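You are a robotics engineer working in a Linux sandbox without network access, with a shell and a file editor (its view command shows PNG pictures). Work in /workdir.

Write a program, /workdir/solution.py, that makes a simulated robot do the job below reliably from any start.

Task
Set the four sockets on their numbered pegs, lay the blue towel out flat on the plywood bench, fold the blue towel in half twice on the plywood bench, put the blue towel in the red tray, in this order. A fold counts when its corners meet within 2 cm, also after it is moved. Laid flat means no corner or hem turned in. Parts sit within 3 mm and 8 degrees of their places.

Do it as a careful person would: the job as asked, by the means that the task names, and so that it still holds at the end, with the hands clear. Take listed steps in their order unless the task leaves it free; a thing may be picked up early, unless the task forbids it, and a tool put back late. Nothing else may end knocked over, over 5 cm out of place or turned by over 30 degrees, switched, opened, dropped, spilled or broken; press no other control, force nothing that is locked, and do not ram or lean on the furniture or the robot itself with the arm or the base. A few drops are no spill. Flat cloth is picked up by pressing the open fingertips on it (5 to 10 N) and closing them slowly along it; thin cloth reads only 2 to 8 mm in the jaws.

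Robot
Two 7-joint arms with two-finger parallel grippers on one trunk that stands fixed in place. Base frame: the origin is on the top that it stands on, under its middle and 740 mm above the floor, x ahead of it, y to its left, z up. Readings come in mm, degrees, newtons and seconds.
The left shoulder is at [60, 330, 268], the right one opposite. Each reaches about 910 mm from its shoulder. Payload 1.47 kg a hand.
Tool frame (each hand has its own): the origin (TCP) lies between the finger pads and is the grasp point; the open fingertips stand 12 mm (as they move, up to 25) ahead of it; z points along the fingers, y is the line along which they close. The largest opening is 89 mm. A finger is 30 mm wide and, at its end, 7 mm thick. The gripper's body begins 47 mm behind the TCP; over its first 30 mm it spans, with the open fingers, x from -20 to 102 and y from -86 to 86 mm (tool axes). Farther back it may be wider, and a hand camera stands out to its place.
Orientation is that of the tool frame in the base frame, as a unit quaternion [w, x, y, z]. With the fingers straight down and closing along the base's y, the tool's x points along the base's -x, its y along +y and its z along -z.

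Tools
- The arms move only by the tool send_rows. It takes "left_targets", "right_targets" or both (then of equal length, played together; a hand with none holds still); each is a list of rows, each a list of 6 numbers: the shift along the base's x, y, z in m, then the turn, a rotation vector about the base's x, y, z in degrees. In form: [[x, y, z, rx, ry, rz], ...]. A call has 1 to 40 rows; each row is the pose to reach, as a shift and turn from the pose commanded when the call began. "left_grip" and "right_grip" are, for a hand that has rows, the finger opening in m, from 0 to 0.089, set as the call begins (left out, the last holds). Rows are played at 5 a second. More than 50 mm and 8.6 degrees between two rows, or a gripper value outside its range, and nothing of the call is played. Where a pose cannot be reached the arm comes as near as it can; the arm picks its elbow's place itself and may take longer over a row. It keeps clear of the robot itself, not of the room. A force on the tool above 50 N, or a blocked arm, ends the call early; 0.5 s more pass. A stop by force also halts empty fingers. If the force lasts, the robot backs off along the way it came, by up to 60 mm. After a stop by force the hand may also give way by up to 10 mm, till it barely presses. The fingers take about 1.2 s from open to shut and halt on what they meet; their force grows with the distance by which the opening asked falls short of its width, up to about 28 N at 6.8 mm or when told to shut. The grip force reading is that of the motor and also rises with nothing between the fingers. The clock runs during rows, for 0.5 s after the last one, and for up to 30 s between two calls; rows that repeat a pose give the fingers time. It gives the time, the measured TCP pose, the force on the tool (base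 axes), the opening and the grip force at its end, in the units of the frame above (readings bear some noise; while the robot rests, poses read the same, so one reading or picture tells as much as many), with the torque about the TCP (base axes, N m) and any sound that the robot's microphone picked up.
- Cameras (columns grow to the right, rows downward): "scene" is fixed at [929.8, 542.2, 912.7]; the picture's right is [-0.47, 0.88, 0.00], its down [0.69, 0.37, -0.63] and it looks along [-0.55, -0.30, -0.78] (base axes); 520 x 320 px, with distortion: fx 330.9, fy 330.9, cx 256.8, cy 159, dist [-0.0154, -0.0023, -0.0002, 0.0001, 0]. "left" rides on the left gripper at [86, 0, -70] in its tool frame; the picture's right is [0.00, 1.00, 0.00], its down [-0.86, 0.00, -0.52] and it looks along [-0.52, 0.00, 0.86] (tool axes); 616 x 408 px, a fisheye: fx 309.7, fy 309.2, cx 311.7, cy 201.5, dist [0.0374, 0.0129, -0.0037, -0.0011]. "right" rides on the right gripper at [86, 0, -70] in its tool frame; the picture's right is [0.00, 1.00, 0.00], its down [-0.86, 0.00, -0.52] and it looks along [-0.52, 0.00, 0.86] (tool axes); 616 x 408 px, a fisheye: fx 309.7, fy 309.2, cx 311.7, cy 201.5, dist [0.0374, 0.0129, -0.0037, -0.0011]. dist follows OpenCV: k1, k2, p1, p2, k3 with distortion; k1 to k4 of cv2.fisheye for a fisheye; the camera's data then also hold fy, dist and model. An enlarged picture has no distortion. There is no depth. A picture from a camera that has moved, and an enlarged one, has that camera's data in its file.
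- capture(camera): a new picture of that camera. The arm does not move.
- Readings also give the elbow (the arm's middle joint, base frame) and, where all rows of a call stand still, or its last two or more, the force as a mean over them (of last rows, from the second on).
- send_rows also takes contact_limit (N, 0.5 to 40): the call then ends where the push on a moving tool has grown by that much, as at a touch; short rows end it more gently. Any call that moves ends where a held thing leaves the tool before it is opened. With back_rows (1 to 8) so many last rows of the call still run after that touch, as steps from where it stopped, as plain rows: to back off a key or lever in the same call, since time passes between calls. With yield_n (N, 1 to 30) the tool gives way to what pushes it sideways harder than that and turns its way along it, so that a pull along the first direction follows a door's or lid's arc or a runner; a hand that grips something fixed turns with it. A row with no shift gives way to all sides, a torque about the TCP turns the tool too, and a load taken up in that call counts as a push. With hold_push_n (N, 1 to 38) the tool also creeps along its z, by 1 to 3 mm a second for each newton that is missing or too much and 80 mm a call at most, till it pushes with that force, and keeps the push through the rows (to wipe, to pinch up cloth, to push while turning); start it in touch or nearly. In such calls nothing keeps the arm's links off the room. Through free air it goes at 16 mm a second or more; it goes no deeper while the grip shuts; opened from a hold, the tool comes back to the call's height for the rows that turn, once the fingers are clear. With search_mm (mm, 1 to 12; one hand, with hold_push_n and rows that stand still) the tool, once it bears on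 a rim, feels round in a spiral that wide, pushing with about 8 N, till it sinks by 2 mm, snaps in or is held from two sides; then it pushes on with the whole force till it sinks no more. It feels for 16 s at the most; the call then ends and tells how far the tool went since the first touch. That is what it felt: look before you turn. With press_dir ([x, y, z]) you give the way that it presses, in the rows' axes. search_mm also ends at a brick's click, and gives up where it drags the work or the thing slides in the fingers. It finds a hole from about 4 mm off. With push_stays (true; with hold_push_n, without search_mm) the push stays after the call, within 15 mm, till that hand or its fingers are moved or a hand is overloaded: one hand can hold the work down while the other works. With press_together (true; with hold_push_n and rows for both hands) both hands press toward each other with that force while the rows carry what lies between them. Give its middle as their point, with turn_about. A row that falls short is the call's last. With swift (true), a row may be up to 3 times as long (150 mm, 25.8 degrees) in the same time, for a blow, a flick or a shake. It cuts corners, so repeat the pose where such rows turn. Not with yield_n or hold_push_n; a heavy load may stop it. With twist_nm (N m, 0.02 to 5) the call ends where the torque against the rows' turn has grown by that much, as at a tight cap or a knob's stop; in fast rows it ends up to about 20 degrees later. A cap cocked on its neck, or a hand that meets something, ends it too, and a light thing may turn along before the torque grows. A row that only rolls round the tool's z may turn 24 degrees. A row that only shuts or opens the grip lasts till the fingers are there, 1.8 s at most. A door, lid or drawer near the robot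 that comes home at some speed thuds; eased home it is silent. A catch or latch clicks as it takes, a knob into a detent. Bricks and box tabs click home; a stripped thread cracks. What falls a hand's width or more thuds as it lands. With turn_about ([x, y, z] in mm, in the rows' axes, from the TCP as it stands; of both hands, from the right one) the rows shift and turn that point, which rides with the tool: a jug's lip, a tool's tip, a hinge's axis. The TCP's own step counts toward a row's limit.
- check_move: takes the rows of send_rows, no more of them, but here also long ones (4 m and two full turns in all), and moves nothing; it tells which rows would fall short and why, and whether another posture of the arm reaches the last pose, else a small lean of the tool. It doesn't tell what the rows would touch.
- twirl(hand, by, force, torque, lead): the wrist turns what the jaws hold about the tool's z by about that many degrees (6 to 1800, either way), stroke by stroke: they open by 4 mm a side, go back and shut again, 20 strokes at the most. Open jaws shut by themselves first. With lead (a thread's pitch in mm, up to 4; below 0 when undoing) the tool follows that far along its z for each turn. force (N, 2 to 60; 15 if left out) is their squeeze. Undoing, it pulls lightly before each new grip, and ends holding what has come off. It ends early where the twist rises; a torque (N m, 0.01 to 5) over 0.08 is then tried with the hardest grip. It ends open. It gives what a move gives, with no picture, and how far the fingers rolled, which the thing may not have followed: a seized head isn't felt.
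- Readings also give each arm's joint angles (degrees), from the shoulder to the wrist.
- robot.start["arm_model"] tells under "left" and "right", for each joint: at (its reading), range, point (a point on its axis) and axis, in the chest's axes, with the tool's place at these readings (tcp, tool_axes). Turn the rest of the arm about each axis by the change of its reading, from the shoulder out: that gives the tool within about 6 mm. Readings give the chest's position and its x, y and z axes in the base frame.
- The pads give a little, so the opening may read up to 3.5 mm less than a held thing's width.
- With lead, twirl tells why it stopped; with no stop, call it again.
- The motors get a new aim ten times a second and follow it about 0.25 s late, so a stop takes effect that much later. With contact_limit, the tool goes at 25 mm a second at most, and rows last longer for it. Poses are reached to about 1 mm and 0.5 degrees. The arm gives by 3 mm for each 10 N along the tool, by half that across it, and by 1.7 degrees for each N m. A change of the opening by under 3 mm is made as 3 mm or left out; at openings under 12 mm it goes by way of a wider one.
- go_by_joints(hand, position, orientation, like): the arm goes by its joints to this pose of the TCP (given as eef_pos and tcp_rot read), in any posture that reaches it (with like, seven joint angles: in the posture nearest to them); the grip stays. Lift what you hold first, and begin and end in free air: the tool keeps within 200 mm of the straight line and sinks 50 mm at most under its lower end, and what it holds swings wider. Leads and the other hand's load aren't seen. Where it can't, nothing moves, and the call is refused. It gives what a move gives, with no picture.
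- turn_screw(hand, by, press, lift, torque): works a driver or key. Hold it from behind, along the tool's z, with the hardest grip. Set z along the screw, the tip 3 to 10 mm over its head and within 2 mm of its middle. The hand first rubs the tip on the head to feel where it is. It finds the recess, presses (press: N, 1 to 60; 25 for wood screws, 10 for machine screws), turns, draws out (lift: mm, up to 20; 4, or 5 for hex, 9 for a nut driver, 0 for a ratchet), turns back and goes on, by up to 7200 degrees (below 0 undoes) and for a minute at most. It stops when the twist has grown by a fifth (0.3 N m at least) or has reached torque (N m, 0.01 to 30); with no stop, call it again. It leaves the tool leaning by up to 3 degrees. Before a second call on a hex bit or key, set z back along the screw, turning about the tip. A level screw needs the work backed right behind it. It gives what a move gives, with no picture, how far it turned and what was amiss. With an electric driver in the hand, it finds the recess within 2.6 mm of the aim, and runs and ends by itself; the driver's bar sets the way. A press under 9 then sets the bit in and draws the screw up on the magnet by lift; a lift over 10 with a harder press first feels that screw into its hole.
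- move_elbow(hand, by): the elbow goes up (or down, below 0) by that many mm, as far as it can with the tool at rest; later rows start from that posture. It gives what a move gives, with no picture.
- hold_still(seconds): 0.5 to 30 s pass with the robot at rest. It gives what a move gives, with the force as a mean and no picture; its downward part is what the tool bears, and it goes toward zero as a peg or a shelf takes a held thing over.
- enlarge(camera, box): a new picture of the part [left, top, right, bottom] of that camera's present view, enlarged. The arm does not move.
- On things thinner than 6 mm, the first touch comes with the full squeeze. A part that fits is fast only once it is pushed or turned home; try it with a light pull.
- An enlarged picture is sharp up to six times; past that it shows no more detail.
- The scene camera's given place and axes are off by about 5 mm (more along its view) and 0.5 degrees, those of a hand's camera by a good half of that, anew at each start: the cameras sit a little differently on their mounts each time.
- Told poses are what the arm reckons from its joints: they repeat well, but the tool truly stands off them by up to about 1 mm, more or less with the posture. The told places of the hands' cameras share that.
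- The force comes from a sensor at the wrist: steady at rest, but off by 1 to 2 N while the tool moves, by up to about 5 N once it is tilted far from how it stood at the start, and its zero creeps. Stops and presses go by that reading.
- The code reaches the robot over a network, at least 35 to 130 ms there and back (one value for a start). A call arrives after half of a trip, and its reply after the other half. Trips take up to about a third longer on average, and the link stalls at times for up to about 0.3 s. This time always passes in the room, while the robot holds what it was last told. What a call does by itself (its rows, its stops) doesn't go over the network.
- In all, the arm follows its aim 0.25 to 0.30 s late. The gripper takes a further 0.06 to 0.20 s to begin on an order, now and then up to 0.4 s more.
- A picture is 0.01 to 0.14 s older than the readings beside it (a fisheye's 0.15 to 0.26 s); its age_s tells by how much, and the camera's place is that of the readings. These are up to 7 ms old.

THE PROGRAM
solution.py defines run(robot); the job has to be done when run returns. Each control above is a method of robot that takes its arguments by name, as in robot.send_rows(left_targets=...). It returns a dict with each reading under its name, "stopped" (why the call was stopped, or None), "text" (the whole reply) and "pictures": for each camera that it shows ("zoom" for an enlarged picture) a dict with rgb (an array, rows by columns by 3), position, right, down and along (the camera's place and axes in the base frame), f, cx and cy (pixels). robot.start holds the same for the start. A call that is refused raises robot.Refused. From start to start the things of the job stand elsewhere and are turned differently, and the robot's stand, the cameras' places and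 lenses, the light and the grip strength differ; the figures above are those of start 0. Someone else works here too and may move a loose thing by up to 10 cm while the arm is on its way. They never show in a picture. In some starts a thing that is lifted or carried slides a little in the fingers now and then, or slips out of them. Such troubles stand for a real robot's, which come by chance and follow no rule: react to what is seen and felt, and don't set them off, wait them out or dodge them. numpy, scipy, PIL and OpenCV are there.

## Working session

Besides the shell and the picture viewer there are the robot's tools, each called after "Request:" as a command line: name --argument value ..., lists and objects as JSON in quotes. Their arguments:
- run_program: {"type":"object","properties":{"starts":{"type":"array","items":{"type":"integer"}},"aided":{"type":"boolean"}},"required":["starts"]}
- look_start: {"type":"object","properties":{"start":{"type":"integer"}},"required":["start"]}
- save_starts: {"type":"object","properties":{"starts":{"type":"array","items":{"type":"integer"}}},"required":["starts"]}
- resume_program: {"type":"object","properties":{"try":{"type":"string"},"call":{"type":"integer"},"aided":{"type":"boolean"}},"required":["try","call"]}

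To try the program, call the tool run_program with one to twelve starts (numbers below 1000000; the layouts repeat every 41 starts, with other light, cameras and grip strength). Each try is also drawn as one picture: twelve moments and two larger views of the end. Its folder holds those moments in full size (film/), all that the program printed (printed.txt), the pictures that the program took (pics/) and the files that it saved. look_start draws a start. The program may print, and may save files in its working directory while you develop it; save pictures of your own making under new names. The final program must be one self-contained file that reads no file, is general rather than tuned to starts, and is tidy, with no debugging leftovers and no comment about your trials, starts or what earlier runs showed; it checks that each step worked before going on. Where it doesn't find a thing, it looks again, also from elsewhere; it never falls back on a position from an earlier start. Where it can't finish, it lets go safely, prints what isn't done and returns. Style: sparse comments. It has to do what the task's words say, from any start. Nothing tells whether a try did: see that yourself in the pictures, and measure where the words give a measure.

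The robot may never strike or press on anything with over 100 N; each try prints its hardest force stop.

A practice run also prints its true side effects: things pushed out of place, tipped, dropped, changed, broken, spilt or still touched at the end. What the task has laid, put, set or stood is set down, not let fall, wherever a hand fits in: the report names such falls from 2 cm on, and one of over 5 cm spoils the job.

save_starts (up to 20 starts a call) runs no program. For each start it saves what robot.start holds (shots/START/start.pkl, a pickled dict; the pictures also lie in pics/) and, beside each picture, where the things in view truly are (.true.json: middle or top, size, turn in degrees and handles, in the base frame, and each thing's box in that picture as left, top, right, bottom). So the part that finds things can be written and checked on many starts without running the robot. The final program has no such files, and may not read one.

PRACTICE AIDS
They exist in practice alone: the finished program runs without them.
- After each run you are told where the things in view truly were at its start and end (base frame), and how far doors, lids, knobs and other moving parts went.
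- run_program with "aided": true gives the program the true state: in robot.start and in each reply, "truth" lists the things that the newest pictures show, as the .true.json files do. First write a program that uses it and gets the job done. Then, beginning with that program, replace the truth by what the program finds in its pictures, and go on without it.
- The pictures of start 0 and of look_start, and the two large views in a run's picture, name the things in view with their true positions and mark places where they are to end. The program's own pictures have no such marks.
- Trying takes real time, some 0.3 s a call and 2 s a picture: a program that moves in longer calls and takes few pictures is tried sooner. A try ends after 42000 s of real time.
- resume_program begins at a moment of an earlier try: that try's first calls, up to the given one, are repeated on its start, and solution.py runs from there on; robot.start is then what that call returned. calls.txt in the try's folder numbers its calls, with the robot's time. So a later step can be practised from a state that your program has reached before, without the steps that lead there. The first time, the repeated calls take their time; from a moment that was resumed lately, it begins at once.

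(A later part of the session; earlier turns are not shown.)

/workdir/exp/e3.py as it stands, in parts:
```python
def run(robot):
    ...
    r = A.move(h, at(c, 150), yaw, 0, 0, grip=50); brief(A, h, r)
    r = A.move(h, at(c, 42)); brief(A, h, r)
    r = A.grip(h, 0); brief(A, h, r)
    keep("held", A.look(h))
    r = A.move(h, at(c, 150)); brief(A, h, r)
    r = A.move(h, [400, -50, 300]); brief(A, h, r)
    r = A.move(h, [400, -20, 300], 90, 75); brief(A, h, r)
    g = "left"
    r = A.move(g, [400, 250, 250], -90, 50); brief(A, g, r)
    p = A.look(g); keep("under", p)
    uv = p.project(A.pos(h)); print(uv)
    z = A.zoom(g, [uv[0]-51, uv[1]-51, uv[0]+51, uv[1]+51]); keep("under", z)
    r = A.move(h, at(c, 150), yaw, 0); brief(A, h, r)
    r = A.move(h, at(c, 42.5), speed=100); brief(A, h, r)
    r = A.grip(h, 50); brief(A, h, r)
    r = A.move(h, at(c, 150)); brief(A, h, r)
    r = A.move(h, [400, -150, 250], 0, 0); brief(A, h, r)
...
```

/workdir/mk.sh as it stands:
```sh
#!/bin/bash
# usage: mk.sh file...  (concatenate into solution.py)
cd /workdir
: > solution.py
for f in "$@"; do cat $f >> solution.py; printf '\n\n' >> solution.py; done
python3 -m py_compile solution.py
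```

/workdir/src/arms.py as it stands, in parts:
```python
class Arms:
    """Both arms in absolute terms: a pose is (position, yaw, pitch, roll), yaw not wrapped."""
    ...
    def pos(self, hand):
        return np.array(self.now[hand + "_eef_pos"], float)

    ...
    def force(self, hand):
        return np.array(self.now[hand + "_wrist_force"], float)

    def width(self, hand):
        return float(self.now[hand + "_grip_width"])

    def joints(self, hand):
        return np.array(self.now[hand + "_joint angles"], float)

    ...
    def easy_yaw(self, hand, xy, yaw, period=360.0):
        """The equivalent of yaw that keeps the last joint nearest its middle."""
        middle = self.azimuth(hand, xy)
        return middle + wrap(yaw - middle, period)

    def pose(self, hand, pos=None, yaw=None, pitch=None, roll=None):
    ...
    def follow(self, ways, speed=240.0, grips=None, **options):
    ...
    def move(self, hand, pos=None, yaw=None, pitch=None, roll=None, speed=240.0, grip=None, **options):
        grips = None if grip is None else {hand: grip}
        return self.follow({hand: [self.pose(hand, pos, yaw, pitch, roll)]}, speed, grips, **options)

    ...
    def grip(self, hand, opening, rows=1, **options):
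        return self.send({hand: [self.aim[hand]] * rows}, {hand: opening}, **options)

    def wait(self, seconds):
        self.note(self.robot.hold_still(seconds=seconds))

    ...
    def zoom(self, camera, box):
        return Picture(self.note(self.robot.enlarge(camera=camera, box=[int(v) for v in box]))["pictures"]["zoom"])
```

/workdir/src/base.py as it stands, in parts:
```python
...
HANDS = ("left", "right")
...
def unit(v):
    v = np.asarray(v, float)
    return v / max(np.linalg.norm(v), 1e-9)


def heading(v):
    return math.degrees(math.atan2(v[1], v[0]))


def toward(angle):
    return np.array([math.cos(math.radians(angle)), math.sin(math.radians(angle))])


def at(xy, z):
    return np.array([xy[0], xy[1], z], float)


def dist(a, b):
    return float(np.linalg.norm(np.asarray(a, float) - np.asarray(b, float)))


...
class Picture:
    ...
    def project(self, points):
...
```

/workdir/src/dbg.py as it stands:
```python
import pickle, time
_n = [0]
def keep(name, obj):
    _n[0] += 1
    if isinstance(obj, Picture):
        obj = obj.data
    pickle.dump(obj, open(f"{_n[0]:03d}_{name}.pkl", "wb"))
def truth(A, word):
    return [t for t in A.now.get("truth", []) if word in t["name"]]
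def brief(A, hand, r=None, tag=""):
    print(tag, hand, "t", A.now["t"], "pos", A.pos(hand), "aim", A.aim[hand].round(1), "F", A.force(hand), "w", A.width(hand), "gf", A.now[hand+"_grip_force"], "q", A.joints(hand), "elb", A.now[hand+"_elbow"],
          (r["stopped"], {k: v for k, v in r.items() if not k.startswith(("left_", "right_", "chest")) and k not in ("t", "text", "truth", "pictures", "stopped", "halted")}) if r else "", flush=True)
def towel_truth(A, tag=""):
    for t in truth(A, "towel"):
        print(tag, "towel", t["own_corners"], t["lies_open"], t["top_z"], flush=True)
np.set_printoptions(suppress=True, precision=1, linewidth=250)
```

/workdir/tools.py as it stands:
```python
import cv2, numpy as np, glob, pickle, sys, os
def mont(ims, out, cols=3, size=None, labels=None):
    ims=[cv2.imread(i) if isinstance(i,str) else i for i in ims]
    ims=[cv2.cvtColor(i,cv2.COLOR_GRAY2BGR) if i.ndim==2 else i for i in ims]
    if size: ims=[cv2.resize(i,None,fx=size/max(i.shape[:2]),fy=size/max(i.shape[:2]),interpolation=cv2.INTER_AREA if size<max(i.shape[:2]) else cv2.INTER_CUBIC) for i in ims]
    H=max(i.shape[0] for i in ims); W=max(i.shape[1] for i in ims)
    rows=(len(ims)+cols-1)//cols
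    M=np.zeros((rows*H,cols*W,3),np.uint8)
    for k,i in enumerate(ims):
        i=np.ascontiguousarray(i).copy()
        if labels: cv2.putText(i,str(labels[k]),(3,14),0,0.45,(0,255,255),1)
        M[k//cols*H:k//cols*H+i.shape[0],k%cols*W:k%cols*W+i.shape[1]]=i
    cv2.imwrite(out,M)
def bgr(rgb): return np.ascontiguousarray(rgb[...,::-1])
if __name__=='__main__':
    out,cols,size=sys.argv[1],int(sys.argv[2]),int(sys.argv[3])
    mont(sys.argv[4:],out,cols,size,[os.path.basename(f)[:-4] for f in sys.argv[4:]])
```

Request:
run_program --starts '[0]' --aided true

```text
start 0: the program crashed; ended at 20 s after 11 calls; force stops 0; side effects: rail socket is still touched; picture: runs/007_start0/film.png
truly, at the start (base frame, mm): thirteen millimetre socket middle [221.0, 5.0, 19.0], turned 171.0 degrees; seventeen millimetre socket middle [188.0, -43.0, 19.0], turned -121.0 degrees; nineteen millimetre socket middle [294.0, -32.0, 19.0], turned 137.0 degrees; twenty-four millimetre socket middle [128.0, 136.0, 19.0], turned -59.0 degrees; blue towel middle [443.0, 139.0, 16.0], its own corners [[408.0, 83.0, 1.0], [549.0, 162.0, 1.0], [514.0, 208.0, 23.0], [303.0, 75.0, 1.0]], 28% lying open; plywood bench top [318.0, 247.0, 0.0], turned 45.0 degrees; red tray top [542.0, 450.0, 4.0], turned 56.0 degrees; red tray middle [542.0, 450.0, 15.0], turned 56.0 degrees
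truly, at the end (base frame, mm): thirteen millimetre socket middle [221.0, 5.0, 19.0], turned 171.0 degrees; seventeen millimetre socket middle [188.0, -43.0, 19.0], turned -121.0 degrees; nineteen millimetre socket middle [400.0, 2.0, 295.0], turned -180.0 degrees; twenty-four millimetre socket middle [128.0, 136.0, 19.0], turned -59.0 degrees; blue towel middle [443.0, 139.0, 16.0], its own corners [[408.0, 83.0, 1.0], [549.0, 162.0, 1.0], [514.0, 208.0, 23.0], [303.0, 75.0, 1.0]], 28% lying open; plywood bench top [318.0, 247.0, 0.0], turned 45.0 degrees; red tray top [542.0, 450.0, 4.0], turned 56.0 degrees; red tray middle [542.0, 450.0, 15.0], turned 56.0 degrees
-312.8, 564.1] (None, {"right joints allow a turn about the tool's z of": [210.0, -180.0]})
 right t 5.3 pos [294.  -32.3  41.4] aim [294. -32.  42.  47.   0.   0.] F [-0.1  0.  -0.2] w 50.0 gf 0.1 q [ 19.5   5.4  31.5 147.8  -5.7  27.8   9. ] elb [119.0, -280.0, 556.0] (None, {"right joints allow a turn about the tool's z of": [170.0, -220.0]})
 right t 6.7 pos [294.  -32.5  41.8] aim [294. -32.  42.  47.   0.   0.] F [-0.2 -0.4  0.6] w 27.5 gf 28.4 q [ 19.5   5.2  31.5 147.9  -5.6  27.8   8.9] elb [118.0, -280.0, 555.8] (None, {"right joints allow a turn about the tool's z of": [170.0, -220.0]})
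 right t 8.0 pos [293.3 -32.1 150. ] aim [294. -32. 150.  47.   0.   0.] F [ 0.   0.1 -1.1] w 27.5 gf 28.2 q [ 20.3 -13.1  31.1 142.5   9.1  49.1  -2.2] elb [29.9, -312.0, 563.9] (None, {"right joints allow a turn about the tool's z of": [210.0, -180.0]})
 right t 9.4 pos [400.5 -50.5 300.1] aim [400. -50. 300.  47.   0.   0.] F [ 0.1 -0.1 -1.1] w 27.5 gf 27.9 q [ 14.4  -8.1  23.2 113.1   3.4  74.6 -10.4] elb [61.1, -308.0, 565.1] (None, {"right joints allow a turn about the tool's z of": [190.0, -160.0]})
 right t 12.3 pos [400.3 -20.3 300.3] aim [400. -20. 300.  90.  75.   0.] F [0.4 0.7 0. ] w 27.5 gf 28.4 q [  45.3  -16.3  -26.4  143.9   85.    60.9 -126.7] elb [50.8, -373.0, 562.0] (None, {"right joints allow a turn about the tool's z of": [300.0, -40.0]})
 left t 20.3 pos [399.5 249.8 249.8] aim [400.  250.  250.  -90.   50.    0.1] F [-0.1  0.  -0.2] w 88.8 gf 0.0 q [ 57.6 -48.6 -63.6 145.1   9.1  58.3 -91.5] elb [-9.9, 528.0, 479.1] (None, {"left joints allow a turn about the tool's z of": [130.0, -290.0]})
[ 311.2 -127.7]
Traceback (most recent call last):
  File "solution.py", line 295, in run
    z = A.zoom(g, [uv[0]-51, uv[1]-51, uv[0]+51, uv[1]+51]); keep("under", z)
  File "solution.py", line 256, in zoom
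    return Picture(self.note(self.robot.enlarge(camera=camera, box=[int(v) for v in box]))["pictures"]["zoom"])
                             ~~~~~~~~~~~~~~~~~~^^^^^^^^^^^^^^^^^^^^^^^^^^^^^^^^^^^^^^^^^^
Refused: -178 is not a number from 0 to 408
```

```bash
cd /workdir; sed -i 's/\[400, 250, 250\], -90, 50/[400, 150, 280], 90, -59/' exp/e3.py; ./mk.sh src/base.py src/arms.py src/dbg.py exp/e3.py
```

```text
(no output)
```

Request:
run_program --starts '[0]' --aided true

```text
start 0: the program ran to its end; ended at 54 s after 32 calls; force stops 0; side effects: shop towel is still touched; picture: runs/008_start0/film.png
truly, at the start (base frame, mm): thirteen millimetre socket middle [221.0, 5.0, 19.0], turned 171.0 degrees; seventeen millimetre socket middle [188.0, -43.0, 19.0], turned -121.0 degrees; nineteen millimetre socket middle [294.0, -32.0, 19.0], turned 137.0 degrees; twenty-four millimetre socket middle [128.0, 136.0, 19.0], turned -59.0 degrees; blue towel middle [443.0, 139.0, 16.0], its own corners [[408.0, 83.0, 1.0], [549.0, 162.0, 1.0], [514.0, 208.0, 23.0], [303.0, 75.0, 1.0]], 28% lying open; plywood bench top [318.0, 247.0, 0.0], turned 45.0 degrees; red tray top [542.0, 450.0, 4.0], turned 56.0 degrees; red tray middle [542.0, 450.0, 15.0], turned 56.0 degrees
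truly, at the end (base frame, mm): thirteen millimetre socket middle [221.0, 5.0, 19.0], turned 171.0 degrees; seventeen millimetre socket middle [188.0, -43.0, 19.0], turned -121.0 degrees; nineteen millimetre socket middle [294.0, -32.0, 19.0], turned 137.0 degrees; twenty-four millimetre socket middle [128.0, 136.0, 19.0], turned -59.0 degrees; blue towel middle [400.0, 152.0, 237.0], its own corners [[383.0, 134.0, 219.0], [384.0, 161.0, 1.0], [417.0, 192.0, 89.0], [395.0, 152.0, 419.0]], 13% lying open; plywood bench top [318.0, 247.0, 0.0], turned 45.0 degrees; red tray top [542.0, 450.0, 4.0], turned 56.0 degrees
turn about the tool's z of": [170.0, -180.0]})
 left t 31.7 pos [317.5  81.3  80.9] aim [316.6  81.2  80.  -30.    0.    0.1] F [ 0.2  0.1 -0.1] w 39.7 gf 0.0 q [  5.9  -7.2  38.9 150.7   7.7  35.2   8.3] elb [61.0, 296.8, 564.1] (None, {"left joints allow a turn about the tool's z of": [180.0, -200.0]})
 left t 34.8 pos [318.1  81.2  26.4] aim [318.1  81.2  26.4 -30.   -0.1  -0. ] F [0.5 0.4 2.6] w 39.7 gf 0.1 q [  4.8   5.6  37.7 151.9  -8.4  24.   20. ] elb [127.0, 291.9, 556.0] ("stopped in row 2 (left hand): the force on the tool changed by as much as was asked; the commanded pose now lies on the row's line, as far along as the tool got", {"left joints allow a turn about the tool's z of": [230.0, -160.0], 'stopped in row 2 (left hand)': "the force on the tool changed by as much as was asked; the commanded pose now lies on the row's line, as far along as the tool got"})
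 left t 36.0 pos [317.8  80.2  25.8] aim [317.8  80.2  25.8 -30.1   0.1  -0.2] F [-1.4  0.3  6.8] w 40.0 gf 1.4 q [  4.8   5.9  37.7 151.9  -8.6  23.7  20.1] elb [127.9, 292.1, 555.1] (None, {"left joints allow a turn about the tool's z of": [230.0, -160.0]})
 left t 43.0 pos [318.3  80.1  26.8] aim [318.3  80.1  26.8 -30.    0.1   0.1] F [0.2 1.2 6.9] w 4.1 gf 3.8 q [  5.    5.6  37.6 151.9  -8.7  23.8  20.4] elb [127.1, 292.0, 556.0] (None, {"left joints allow a turn about the tool's z of": [230.0, -160.0]})
 left t 45.3 pos [314.8  83.2  96.7] aim [316.6  81.2 100.  -30.    0.1   0.1] F [ 0.4  0.2 -0.2] w 2.4 gf 27.8 q [  6.8 -11.1  38.2 150.6  11.   38.7   5.9] elb [39.8, 300.1, 563.0] (None, {"left joints allow a turn about the tool's z of": [190.0, -200.0]})
 towel [[406.0, 84.0, 1.0], [549.0, 162.0, 1.0], [512.0, 206.0, 23.0], [322.0, 90.0, 36.0]] 0.26 83.0
 left t 47.8 pos [398.1 151.6 477. ] aim [400.  150.  480.  -30.    0.1   0.1] F [ 0.3  0.2 -0.6] w 2.4 gf 28.3 q [  2.6 -12.4  20.3  87.4   4.5 104.3  -6.4] elb [44.1, 312.7, 565.1] (None, {"left joints allow a turn about the tool's z of": [170.0, -190.0]})
 towel [[383.0, 135.0, 219.0], [384.0, 161.0, 1.0], [413.0, 195.0, 89.0], [395.0, 152.0, 419.0]] 0.13 463.0
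 right t 53.7 pos [ 400.  -100.5  250.4] aim [ 400. -100.  250.  -90.  -50.    0.] F [0.  0.1 0.5] w 49.7 gf 0.0 q [-14.5 -21.6  23.7 143.6  65.8  68.   64.6] elb [4.0, -294.0, 557.9] (None, {"right joints allow a turn about the tool's z of": [110.0, -240.0]})
 towel [[383.0, 134.0, 219.0], [384.0, 161.0, 1.0], [417.0, 192.0, 89.0], [395.0, 152.0, 419.0]] 0.13 463.0
```

```bash
cd /workdir; d=$(ls -d runs/* | tail -1); cut -c1-200 $d/printed.txt | tail -22; python3 tools.py tmp/a.png 3 520 $(ls $d/pics/*.png | tail -n +4)
```

```text
 right t 6.7 pos [293.8 -32.1  42.2] aim [294. -32.  42.  47.   0.   0.] F [-0.4 -0.1  0.1] w 27.5 gf 28.4 q [ 19.5   5.2  31.5 147.8  -5.5  27.8   8.8] elb [118.0, -280.0, 556.0] (None, {"right joint
 right t 8.0 pos [293.6 -32.5 149.6] aim [294. -32. 150.  47.   0.   0.] F [ 0.1  0.  -1.2] w 27.5 gf 28.1 q [ 20.3 -13.1  31.  142.6   9.1  49.   -2.3] elb [30.0, -312.0, 564.1] (None, {"right joints
 right t 9.4 pos [400.2 -50.7 300.4] aim [400. -50. 300.  47.   0.   0.] F [-0.1  0.  -0.7] w 27.5 gf 27.9 q [ 14.4  -8.2  23.2 113.2   3.5  74.5 -10.5] elb [61.0, -307.8, 565.0] (None, {"right joints
 right t 12.2 pos [400.2 -20.4 300.5] aim [400. -20. 300.  90.  75.   0.] F [ 0.4  0.8 -0.3] w 27.5 gf 27.4 q [  45.5  -16.3  -26.4  143.9   84.9   60.9 -126.4] elb [51.0, -372.9, 562.2] (None, {"righ
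 left t 15.6 pos [399.6 150.7 280.4] aim [400.  150.  280.   90.  -59.    0.1] F [ 0.1  0.3 -0.3] w 88.8 gf 0.0 q [-19.1 -21.6  14.3 143.3  65.3  80.7  57.8] elb [6.9, 297.8, 559.1] (None, {"left join
[311.6 266. ]
 right t 18.6 pos [294.8 -32.1 150.2] aim [294. -32. 150.  47.   0.   0.] F [-0.1  0.1 -1. ] w 27.5 gf 28.1 q [ 10.3 -14.5  40.7 142.3  12.5  49.6  -5. ] elb [19.2, -303.1, 561.9] (None, {"right joint
 right t 20.4 pos [294.2 -32.1  42.4] aim [294.  -32.   42.5  47.    0.    0. ] F [-0.2  0.  -1. ] w 27.5 gf 28.4 q [  8.1   6.   42.6 147.8  -8.5  27.9  11. ] elb [123.0, -284.9, 555.0] (None, {"righ
 right t 21.8 pos [294.2 -32.4  42.2] aim [294.  -32.   42.5  47.    0.    0. ] F [-0.3  0.3 -0.1] w 49.7 gf 0.1 q [  8.1   6.   42.6 147.9  -8.4  27.9  11. ] elb [123.0, -284.9, 555.0] (None, {"right
 right t 23.0 pos [293.8 -31.7 150.5] aim [294. -32. 150.  47.   0.   0.] F [ 0.   0.  -0.2] w 49.7 gf 0.0 q [  9.6 -15.1  41.5 142.5  13.3  49.4  -5.6] elb [16.2, -302.0, 561.2] (None, {"right joints
 right t 24.8 pos [ 400.5 -150.5  250. ] aim [ 400. -150.  250.    0.    0.    0.] F [ 0.4  0.2 -0.3] w 49.7 gf 0.1 q [ -8.1 -20.4  31.9 130.5  11.8  67.5  17.8] elb [4.0, -294.0, 557.9] (None, {"righ
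 left t 29.4 pos [443.1 139.2 200.6] aim [443.  139.  200.  -30.    0.    0.1] F [-0.1  0.   0.2] w 88.8 gf 0.1 q [ -2.8  -7.   28.5 128.5   3.8  57.7  -6.7] elb [71.0, 304.9, 564.0] (None, {"left joi
 left t 31.7 pos [317.5  81.3  80.9] aim [316.6  81.2  80.  -30.    0.    0.1] F [ 0.2  0.1 -0.1] w 39.7 gf 0.0 q [  5.9  -7.2  38.9 150.7   7.7  35.2   8.3] elb [61.0, 296.8, 564.1] (None, {"left joi
 left t 34.8 pos [318.1  81.2  26.4] aim [318.1  81.2  26.4 -30.   -0.1  -0. ] F [0.5 0.4 2.6] w 39.7 gf 0.1 q [  4.8   5.6  37.7 151.9  -8.4  24.   20. ] elb [127.0, 291.9, 556.0] ("stopped in row 2 
 left t 36.0 pos [317.8  80.2  25.8] aim [317.8  80.2  25.8 -30.1   0.1  -0.2] F [-1.4  0.3  6.8] w 40.0 gf 1.4 q [  4.8   5.9  37.7 151.9  -8.6  23.7  20.1] elb [127.9, 292.1, 555.1] (None, {"left jo
 left t 43.0 pos [318.3  80.1  26.8] aim [318.3  80.1  26.8 -30.    0.1   0.1] F [0.2 1.2 6.9] w 4.1 gf 3.8 q [  5.    5.6  37.6 151.9  -8.7  23.8  20.4] elb [127.1, 292.0, 556.0] (None, {"left joints
 left t 45.3 pos [314.8  83.2  96.7] aim [316.6  81.2 100.  -30.    0.1   0.1] F [ 0.4  0.2 -0.2] w 2.4 gf 27.8 q [  6.8 -11.1  38.2 150.6  11.   38.7   5.9] elb [39.8, 300.1, 563.0] (None, {"left joi
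 towel [[406.0, 84.0, 1.0], [549.0, 162.0, 1.0], [512.0, 206.0, 23.0], [322.0, 90.0, 36.0]] 0.26 83.0
 left t 47.8 pos [398.1 151.6 477. ] aim [400.  150.  480.  -30.    0.1   0.1] F [ 0.3  0.2 -0.6] w 2.4 gf 28.3 q [  2.6 -12.4  20.3  87.4   4.5 104.3  -6.4] elb [44.1, 312.7, 565.1] (None, {"left joi
 towel [[383.0, 135.0, 219.0], [384.0, 161.0, 1.0], [413.0, 195.0, 89.0], [395.0, 152.0, 419.0]] 0.13 463.0
 right t 53.7 pos [ 400.  -100.5  250.4] aim [ 400. -100.  250.  -90.  -50.    0.] F [0.  0.1 0.5] w 49.7 gf 0.0 q [-14.5 -21.6  23.7 143.6  65.8  68.   64.6] elb [4.0, -294.0, 557.9] (None, {"right j
 towel [[383.0, 134.0, 219.0], [384.0, 161.0, 1.0], [417.0, 192.0, 89.0], [395.0, 152.0, 419.0]] 0.13 463.0
```

View /workdir/tmp/a.png

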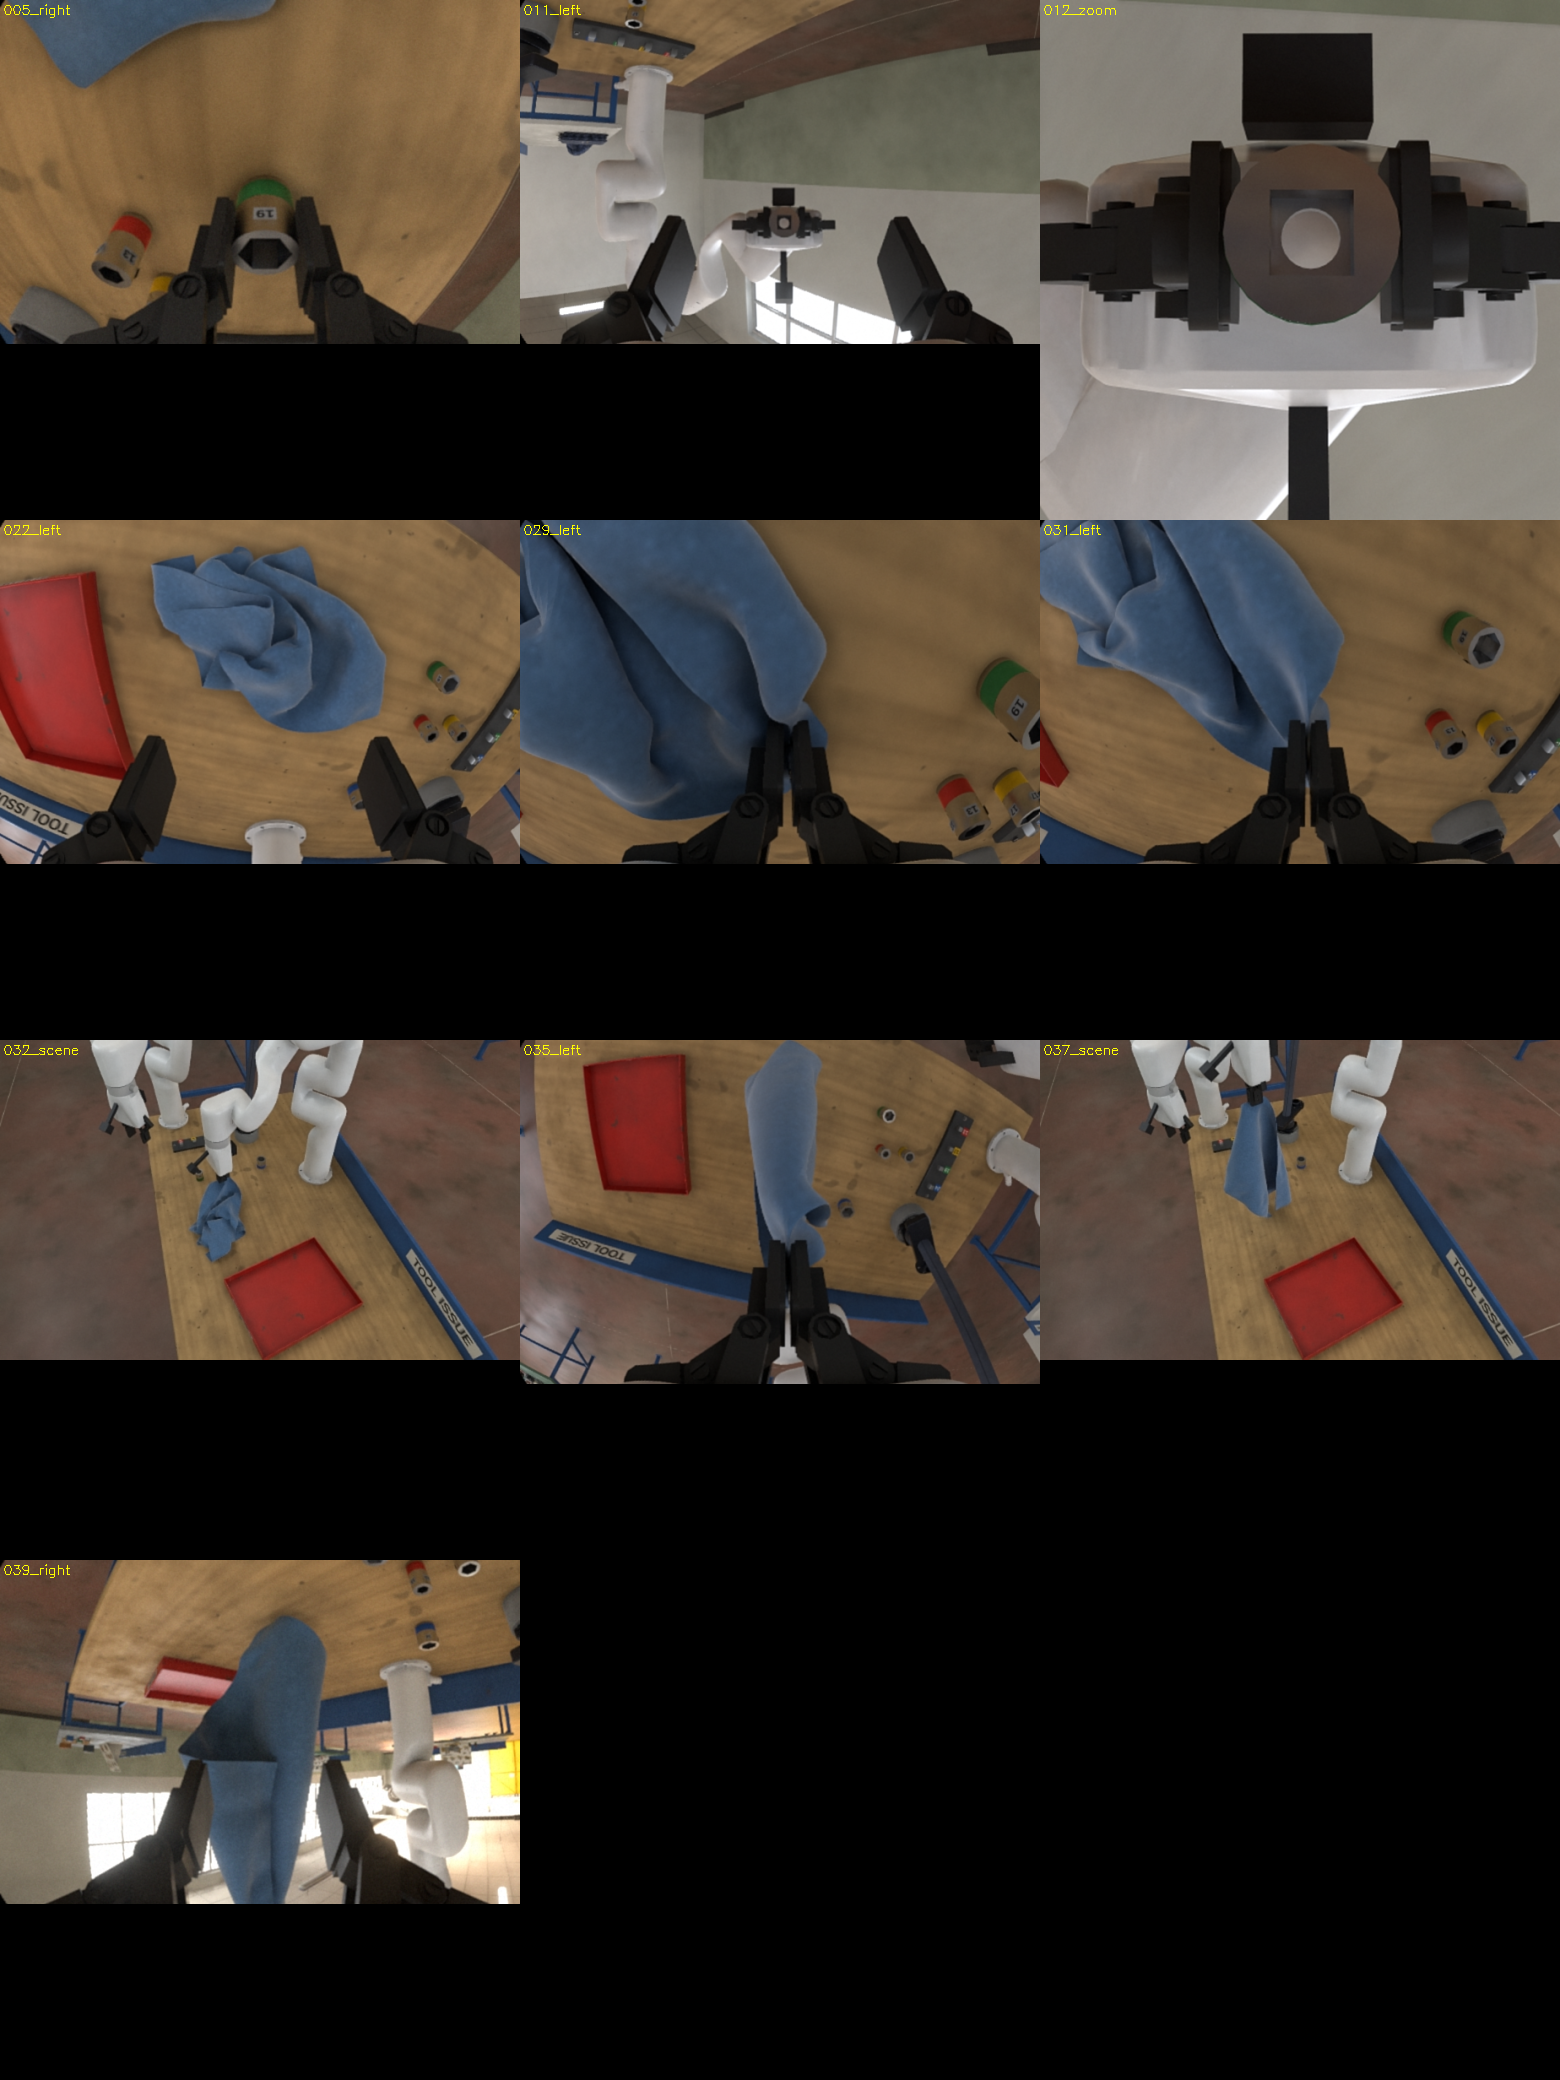

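```bash
cd /workdir; cat >> src/dbg.py <<'EOF'
def brief(A, hand, r=None, tag=""):
    extra = [k for k in (r or {}) if "reach" in k or "stopped in" in k]
    print(tag, hand[0], "t", A.now["t"], A.pos(hand), A.aim[hand][3:].round(), "F", A.force(hand), "w", A.width(hand), A.now[hand+"_grip_force"], "q", A.joints(hand).round().astype(int), "ez", A.now[hand+"_elbow"][2], [(k, r[k][:70]) for k in extra], flush=True)
def snap(A, centre=(380, 120, 50), half=330, name="s"):
    p = Picture(A.robot.start["pictures"]["scene"]) if not hasattr(A, "scene0") else A.scene0
    uv = p.project(np.array(centre, float)); r = half * p.f[0] / dist(centre, p.pos)
    z = A.zoom("scene", [max(0, uv[0]-r), max(0, uv[1]-r), min(p.w, uv[0]+r), min(p.h, uv[1]+r)])
    towel_truth(A, name)
    return z
def corners(A):
    return np.array(truth(A, "towel")[0]["own_corners"])
EOF
cat > exp/e4.py <<'EOF'
def pinch(A, h, xy, cdir, opening=40):
    yaw = A.easy_yaw(h, xy, cdir + 90, 180)
    z = A.pos(h)[2]
    A.follow({h: [A.pose(h, at(xy, max(z, 120)), yaw, 0, 0), A.pose(h, at(xy, 45), yaw, 0, 0)]}, grips={h: opening})
    r = A.move(h, at(xy, 20), contact_limit=4)
    r = A.grip(h, 0, rows=2, hold_push_n=7); brief(A, h, r, "pinched")
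    r = A.grip(h, 0); brief(A, h, r, "shut")
def run(robot):
    A = Arms(robot)
    L, R = HANDS
    A.move(R, [330, -330, 250], 0, 0, 0)
    tw = truth(A, "towel")[0]
    C = corners(A); mid = np.array(tw["centre"][:2])
    k = int(np.argmax(np.linalg.norm(C[:, :2]-mid, axis=1)))
    d = unit(mid - C[k, :2])
    pinch(A, L, C[k, :2] + 18*d, heading(d))
    a = np.array([230, 290]); b = np.array([480, -10])
    r = A.follow({L: [A.pose(L, at(A.pos(L), 150)), A.pose(L, at([380, 140], 450)), A.pose(L, at([380, 140], 580))]}); brief(A, L, r)
    A.wait(1); snap(A, (380, 140, 250))
    r = A.follow({L: [A.pose(L, at(b, 560)), A.pose(L, at(b, 480)), A.pose(L, at(a+[-40,0], 40))]}, speed=150); brief(A, L, r)
    snap(A)
    C = corners(A); j = (k+2) % 4
    d = unit(A.pos(L)[:2] - C[j, :2])
    pinch(A, R, C[j, :2] + 18*d, heading(d))
    snap(A)
    D = 440
    m = np.array([400, 100]); e = toward(100)
    r = A.follow({L: [A.pose(L, at(A.pos(L), 150)), A.pose(L, at(m+e*D/2, 350), 10)], R: [A.pose(R, at(A.pos(R), 150)), A.pose(R, at(m-e*D/2, 350), 10)]}, speed=150); brief(A, L, r); brief(A, R)
    for i in range(6):
        r = A.follow({L: [A.pose(L, A.aim[L][:3]+at(e*5, 0))], R: [A.pose(R, A.aim[R][:3]-at(e*5, 0))]})
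        print(dist(A.pos(L), A.pos(R)), A.force(L), A.force(R), A.width(L), A.width(R))
        if np.linalg.norm(A.force(L)-A.force(R)) > 4: break
    snap(A, (380, 140, 200))
    n = toward(190)
    r = A.follow({h: [A.pose(h, A.aim[h][:3]+at(-n*80, -80)), A.pose(h, at(A.aim[h][:2]+n*180, 35))] for h in HANDS}, speed=150); brief(A, L, r); brief(A, R)
    snap(A)
EOF
./mk.sh src/base.py src/arms.py src/dbg.py exp/e4.py
```

```text
(no output)
```

Request:
run_program --starts '[1,4,12]' --aided true

```text
start 1: the program ran to its end; ended at 43 s after 27 calls; force stops 1, the hardest at 82 N; side effects: shop towel is still touched; picture: runs/009_start1/film.png
truly, at the start (base frame, mm): thirteen millimetre socket middle [214.0, 53.0, 19.0], turned 105.0 degrees; seventeen millimetre socket middle [307.0, 3.0, 19.0], turned -24.0 degrees; nineteen millimetre socket middle [269.0, -128.0, 19.0], turned 45.0 degrees; twenty-four millimetre socket middle [165.0, 97.0, 19.0], turned -89.0 degrees; blue towel middle [378.0, 228.0, 15.0], its own corners [[322.0, 214.0, 1.0], [474.0, 193.0, 1.0], [456.0, 256.0, 13.0], [237.0, 257.0, 1.0]], 25% lying open; plywood bench top [318.0, 247.0, 0.0], turned 45.0 degrees; red tray top [630.0, 457.0, 4.0], turned 27.0 degrees; red tray middle [630.0, 457.0, 15.0], turned 27.0 degrees
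truly, at the end (base frame, mm): thirteen millimetre socket middle [214.0, 53.0, 19.0], turned 105.0 degrees; seventeen millimetre socket middle [307.0, 3.0, 19.0], turned -24.0 degrees; nineteen millimetre socket middle [269.0, -128.0, 19.0], turned 45.0 degrees; twenty-four millimetre socket middle [165.0, 97.0, 19.0], turned -89.0 degrees; blue towel middle [491.0, 113.0, 171.0], its own corners [[436.0, 135.0, 253.0], [461.0, 88.0, 1.0], [393.0, 173.0, 1.0], [419.0, 84.0, 294.0]], 11% lying open; plywood bench top [318.0, 247.0, 0.0], turned 45.0 degrees; red tray top [630.0, 457.0, 4.0], turned 27.0 degrees; red tray middle [630.0, 457.0, 15.0], turned 27.0 degrees
9 [255.6 253.5  27.2] [-102.    0.   -0.] F [-0.3 -0.7  4.5] w 2.5 27.5 q [ 28 -25 -10 181 -11  24 -74] ez 556.0 []
shut l t 19.6 [255.6 253.5  27.2] [-102.    0.   -0.] F [-0.2 -1.   4.7] w 2.5 27.9 q [ 28 -25 -10 181 -11  24 -74] ez 556.0 []
 l t 23.1 [379.1 140.6 577.8] [-102.    0.   -0.] F [-0.1  0.2 -0.6] w 2.5 28.3 q [ 34   3  -3  50   0 127 -71] ez 557.9 []
s towel [[363.0, 131.0, 329.0], [402.0, 140.0, 113.0], [436.0, 161.0, 224.0], [336.0, 142.0, 530.0]] 0.13 575.0
 l t 26.1 [408.7  95.  571.3] [-102.    0.    0.] F [-0.1  0.1 -0.3] w 2.5 27.6 q [ 35  21  -2  24   1 135 -68] ez 522.0 [('left hand out of reach, approached as far as the arm can', 'row 3 (row 3: the arm is stretched; short by 23.0 mm and 0.0 degrees)')]
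s towel [[379.0, 101.0, 325.0], [416.0, 112.0, 105.0], [463.0, 129.0, 216.0], [364.0, 95.0, 523.0]] 0.13 568.0
pinched r t 33.3 [408.5  95.5  24.4] [-23.  -0.  -0.] F [-2.2 -2.4  7.1] w 0.0 22.9 q [ 21  37  32 108 -28  43  92] ez 475.1 []
shut r t 34.1 [408.5  95.5  24.4] [-23.  -0.  -0.] F [-2.1 -2.7  7.1] w 0.0 22.4 q [ 21  37  32 108 -28  43  92] ez 475.1 []
s towel [[345.0, 87.0, 314.0], [487.0, 103.0, 111.0], [445.0, 170.0, 214.0], [361.0, 85.0, 512.0]] 0.11 564.0
 l t 36.5 [408.7  95.  392. ] [-102.    0.    0.] F [0.3 0.6 3.3] w 2.5 27.8 q [ 36 -10  -2 101   0  89 -67] ez 566.1 [('left hand out of reach, approached as far as the arm can', 'row 7 (row 7: the arm would meet the other arm; short by 16.0 mm and 0')]
 r t 36.5 [408.4  94.9  79.1] [-23.  -0.  -0.] F [-0.3  0.1 -0.4] w 0.0 22.4 q [ 19  31  36 108 -23  49  89] ez 498.0 []
311.0192759299655 [ 0.2 -0.2  1.1] [-0.1  0.3 -0.4] 2.5 0.0
311.3040153933129 [ 0.  -0.1  0.5] [-0.1  0.  -0.3] 2.5 0.0
312.2620854346553 [0.2 0.  0.1] [ 0.3  0.2 -0.2] 2.5 0.0
313.5715069964106 [0. 0. 0.] [ 0.   0.3 -0.1] 2.5 0.0
314.7152045898005 [-0.1  0.1  0. ] [-0.3  0.2 -0.1] 2.5 0.0
316.7080990438988 [-0.2  0.3 -0.2] [0.1 0.2 0.3] 2.5 0.0
s towel [[381.0, 119.0, 312.0], [444.0, 94.0, 22.0], [410.0, 211.0, 29.0], [359.0, 81.0, 344.0]] 0.1 393.0
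 l t 42.8 [459.3 134.6 331.8] [-101.   -0.   -0.] F [ 0.1  0.4 -2.9] w 2.5 27.3 q [ 33  -6  -6 107  -1  80 -75] ez 565.1 [('stopped in row 5 (right hand)', 'the force on the tool passed its limit at 82 N (the readings are from ')]
 r t 42.8 [468.8  76.6  26.3] [-23.  -0.  -0.] F [-0.7  0.3  1.7] w 0.0 22.4 q [ 19  40  30 101 -27  46  85] ez 461.9 []
s towel [[438.0, 131.0, 251.0], [461.0, 88.0, 1.0], [393.0, 173.0, 1.0], [419.0, 84.0, 294.0]] 0.11 335.0

start 4: the program ran to its end; ended at 49 s after 27 calls; force stops 1, the hardest at 87 N; side effects: shop towel is still touched; picture: runs/009_start4/film.png
truly, at the start (base frame, mm): thirteen millimetre socket middle [206.0, 113.0, 19.0], turned -134.0 degrees; seventeen millimetre socket middle [261.0, -33.0, 19.0], turned -46.0 degrees; nineteen millimetre socket middle [329.0, -20.0, 19.0], turned -150.0 degrees; twenty-four millimetre socket middle [84.0, 179.0, 19.0], turned 121.0 degrees; blue towel middle [428.0, 205.0, 19.0], its own corners [[410.0, 175.0, 1.0], [549.0, 215.0, 1.0], [517.0, 263.0, 1.0], [284.0, 240.0, 1.0]], 27% lying open; plywood bench top [318.0, 247.0, 0.0], turned 45.0 degrees; red tray top [557.0, 451.0, 4.0], turned 43.0 degrees; red tray middle [557.0, 451.0, 15.0], turned 43.0 degrees
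truly, at the end (base frame, mm): thirteen millimetre socket middle [206.0, 113.0, 19.0], turned -134.0 degrees; seventeen millimetre socket middle [261.0, -33.0, 19.0], turned -46.0 degrees; nineteen millimetre socket middle [329.0, -20.0, 19.0], turned -150.0 degrees; twenty-four millimetre socket middle [84.0, 179.0, 19.0], turned 121.0 degrees; blue towel middle [457.0, 153.0, 105.0], its own corners [[430.0, 135.0, 43.0], [465.0, 106.0, 6.0], [395.0, 165.0, 1.0], [431.0, 132.0, 263.0]], 13% lying open; plywood bench top [318.0, 247.0, 0.0], turned 45.0 degrees; red tray top [557.0, 451.0, 4.0], turned 43.0 degrees; red tray middle [557.0, 451.0, 15.0], turned 43.0 degrees
pinched l t 22.9 [302.8 235.1  27.6] [-104.   -0.    0.] F [-0.4  0.2  6.2] w 2.9 8.6 q [ 31 -13 -11 171  -7  21 -78] ez 565.1 []
shut l t 23.7 [302.8 235.1  27.6] [-104.   -0.    0.] F [-0.1  0.7  6.5] w 2.9 8.9 q [ 31 -13 -11 171  -7  21 -78] ez 565.1 []
 l t 26.9 [378.4 140.5 578.7] [-104.   -0.    0.] F [ 0.1  0.2 -0.2] w 2.9 7.7 q [ 33   2  -3  51   0 126 -73] ez 558.9 []
s towel [[369.0, 119.0, 312.0], [388.0, 116.0, 100.0], [459.0, 160.0, 202.0], [360.0, 118.0, 504.0]] 0.13 566.0
 l t 30.0 [409.4  94.1 570.8] [-104.   -0.    0.] F [ 0.2 -0.1  0. ] w 2.9 7.5 q [ 34  22  -1  23   0 135 -70] ez 521.0 [('left hand out of reach, approached as far as the arm can', 'row 3 (row 3: the arm is stretched; short by 22.0 mm and 0.0 degrees)')]
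s towel [[371.0, 91.0, 309.0], [415.0, 71.0, 91.0], [497.0, 91.0, 197.0], [389.0, 74.0, 497.0]] 0.13 558.0
pinched r t 37.7 [410.8  88.8  24. ] [14. -0. -0.] F [-2.  -1.9  7. ] w 0.0 22.5 q [ 20  37  33 109 -29  43  56] ez 477.0 []
shut r t 38.5 [410.8  88.8  24. ] [14. -0. -0.] F [-2. -2.  7.] w 0.0 22.7 q [ 20  37  33 109 -29  43  56] ez 477.0 []
s towel [[432.0, 129.0, 294.0], [433.0, 135.0, 90.0], [457.0, 133.0, 189.0], [375.0, 94.0, 504.0]] 0.1 554.0
 l t 41.6 [409.2  95.1 392. ] [-103.    0.    0.] F [-0.3  1.1  3.7] w 2.9 7.8 q [ 33 -10   0 101   0  89 -70] ez 566.1 [('left hand out of reach, approached as far as the arm can', 'row 7 (row 7: the arm would meet the other arm; short by 16.0 mm and 0')]
 r t 41.6 [410.8  88.9  79.6] [14. -0. -0.] F [0.1 0.  0.1] w 0.0 22.9 q [ 17  30  36 108 -24  49  52] ez 499.1 []
312.2421656343037 [ 0.4 -0.3  1.6] [ 0.3 -0.2 -0.2] 2.9 0.0
313.0452044034535 [0.3 0.1 0.8] [ 0.   0.  -0.1] 2.9 0.0
314.0058279713929 [ 0.  -0.1  0.2] [0.3 0.3 0. ] 2.9 0.0
314.83725954848484 [ 0.3 -0.1  0.1] [-0.1  0.1  0. ] 2.9 0.0
316.7812020938111 [ 0.  -0.1  0.1] [ 0.  -0.2  0.1] 2.9 0.0
318.7891623001008 [-0.2  0.2  0. ] [ 0.1 -0.2 -0.2] 2.9 0.0
s towel [[373.0, 134.0, 107.0], [465.0, 106.0, 5.0], [399.0, 162.0, 9.0], [368.0, 120.0, 326.0]] 0.12 374.0
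 l t 48.8 [466.1 135.3 325.2] [-103.   -0.   -0.] F [ 0.5  0.9 -2.4] w 2.9 7.7 q [ 30  -5  -4 107   0  79 -78] ez 565.0 [('stopped in row 5 (right hand)', 'the force on the tool passed its limit at 87 N (the readings are from ')]
 r t 48.8 [478.2  73.5  24. ] [14. -0.  0.] F [-0.2 -0.8  2.1] w 0.0 22.2 q [ 18  41  30 100 -28  46  48] ez 458.1 []
s towel [[428.0, 137.0, 42.0], [465.0, 106.0, 6.0], [395.0, 165.0, 1.0], [429.0, 133.0, 263.0]] 0.13 309.0

start 12: the program ran to its end; ended at 43 s after 27 calls; force stops 1, the hardest at 93 N; side effects: shop towel is still touched; picture: runs/009_start12/film.png
truly, at the start (base frame, mm): thirteen millimetre socket middle [83.0, 152.0, 19.0], turned -66.0 degrees; seventeen millimetre socket middle [284.0, 19.0, 19.0], turned 42.0 degrees; nineteen millimetre socket middle [172.0, -24.0, 19.0], turned 4.0 degrees; twenty-four millimetre socket middle [104.0, -234.0, 19.0], turned -85.0 degrees; blue towel middle [453.0, 164.0, 20.0], its own corners [[422.0, 130.0, 1.0], [567.0, 170.0, 1.0], [521.0, 231.0, 13.0], [301.0, 167.0, 1.0]], 26% lying open; plywood bench top [318.0, 247.0, 0.0], turned 45.0 degrees; red tray top [655.0, 463.0, 4.0], turned 50.0 degrees; red tray middle [655.0, 463.0, 15.0], turned 50.0 degrees
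truly, at the end (base frame, mm): thirteen millimetre socket middle [83.0, 152.0, 19.0], turned -66.0 degrees; seventeen millimetre socket middle [284.0, 19.0, 19.0], turned 42.0 degrees; nineteen millimetre socket middle [172.0, -24.0, 19.0], turned 4.0 degrees; twenty-four millimetre socket middle [104.0, -234.0, 19.0], turned -85.0 degrees; blue towel middle [483.0, 119.0, 127.0], its own corners [[517.0, 100.0, 107.0], [398.0, 144.0, 1.0], [407.0, 206.0, 1.0], [424.0, 88.0, 308.0]], 16% lying open; plywood bench top [318.0, 247.0, 0.0], turned 45.0 degrees; red tray top [655.0, 463.0, 4.0], turned 50.0 degrees; red tray middle [655.0, 463.0, 15.0], turned 50.0 degrees
 [320.1 165.9  26.6] [-91.   0.   0.] F [-1.5  1.2  9.3] w 2.3 27.5 q [ 20  -4  12 162   3  21 -61] ez 563.9 []
 l t 22.4 [379.1 141.5 577.4] [-91.   0.   0.] F [ 0.3 -0.1 -0.6] w 2.3 28.0 q [ 21   3  10  51   0 126 -60] ez 557.9 []
s towel [[356.0, 128.0, 316.0], [369.0, 143.0, 101.0], [423.0, 139.0, 207.0], [347.0, 141.0, 535.0]] 0.13 571.0
 l t 25.3 [410.9  90.9 568.5] [-91.   0.   0.] F [ 0.1 -0.2  0. ] w 2.3 28.7 q [ 31  23  10  21  -5 136 -55] ez 517.0 [('left hand out of reach, approached as far as the arm can', 'row 3 (row 3: the arm is stretched; short by 18.0 mm and 0.0 degrees)')]
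s towel [[388.0, 91.0, 307.0], [420.0, 94.0, 93.0], [461.0, 106.0, 197.0], [378.0, 90.0, 527.0]] 0.13 563.0
pinched r t 33.2 [403.   88.3  24.2] [109.  -0.   0.] F [-1.4 -2.8  6.4] w 0.0 22.3 q [ 29  33  23 111 -20  40 -45] ez 486.9 []
shut r t 34.0 [403.   88.3  24.2] [109.  -0.   0.] F [-1.4 -3.1  6.5] w 0.0 22.5 q [ 29  33  23 111 -20  40 -45] ez 486.9 []
s towel [[410.0, 123.0, 309.0], [478.0, 88.0, 94.0], [438.0, 129.0, 195.0], [378.0, 81.0, 519.0]] 0.11 563.0
 l t 36.6 [411.1  92.  385.9] [-91.   0.   0.] F [0.2 0.  0.4] w 2.3 27.8 q [ 22 -10  11 101   2  88 -59] ez 566.0 [('left hand out of reach, approached as far as the arm can', 'row 7 (row 7: the arm would meet the other arm; short by 26.0 mm and 0'), ('right hand out of reach, approached as far as the arm can', 'row 7 (row 7: the arm would meet the other arm; short by 9.0 mm and 0.')]
 r t 36.6 [403.   88.5  75.4] [109.  -0.   0.] F [ 0.1 -0.3 -0.5] w 0.0 23.0 q [ 27  27  26 110 -16  46 -47] ez 506.9 []
310.74273925548124 [ 0.3 -0.3  0.1] [ 0.  -0.2 -0.6] 2.3 0.0
311.5665097535357 [ 0.3 -0.5  0.1] [-0.2 -0.1 -0.6] 2.3 0.0
312.296942027936 [ 0.2 -0.3  0.3] [ 0.1 -0.3 -0.7] 2.3 0.0
312.9989616596196 [ 0.4 -0.1  0.1] [ 0.3  0.  -0.5] 2.3 0.0
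314.8259995616626 [ 0.1 -0.3  0.1] [-0.1  0.1 -0.6] 2.3 0.0
316.03578911256244 [ 0.3 -0.2  0. ] [ 0.1 -0.2 -0.5] 2.3 0.0
s towel [[483.0, 39.0, 163.0], [398.0, 148.0, 1.0], [451.0, 186.0, 10.0], [372.0, 79.0, 359.0]] 0.11 378.0
 l t 43.1 [455.6 130.4 331.3] [-91.   0.  -1.] F [ 0.6  0.  -1.6] w 2.3 27.3 q [ 19  -7   7 107   1  80 -65] ez 565.1 [('stopped in row 5 (right hand)', 'the force on the tool passed its limit at 93 N (the readings are from ')]
 r t 43.1 [467.8  71.4  24.3] [109.  -0.  -0.] F [2.4 1.1 0.9] w 0.0 22.4 q [ 30  36  16 103 -14  42 -55] ez 474.1 []
s towel [[522.0, 102.0, 108.0], [398.0, 144.0, 1.0], [407.0, 206.0, 1.0], [424.0, 88.0, 307.0]] 0.16 331.0
```

```bash
cd /workdir; python3 tools.py tmp/a.png 5 360 $(for d in $(ls -d runs/* | tail -3); do ls $d/pics/*zoom.png; done)
```

```text
(no output)
```

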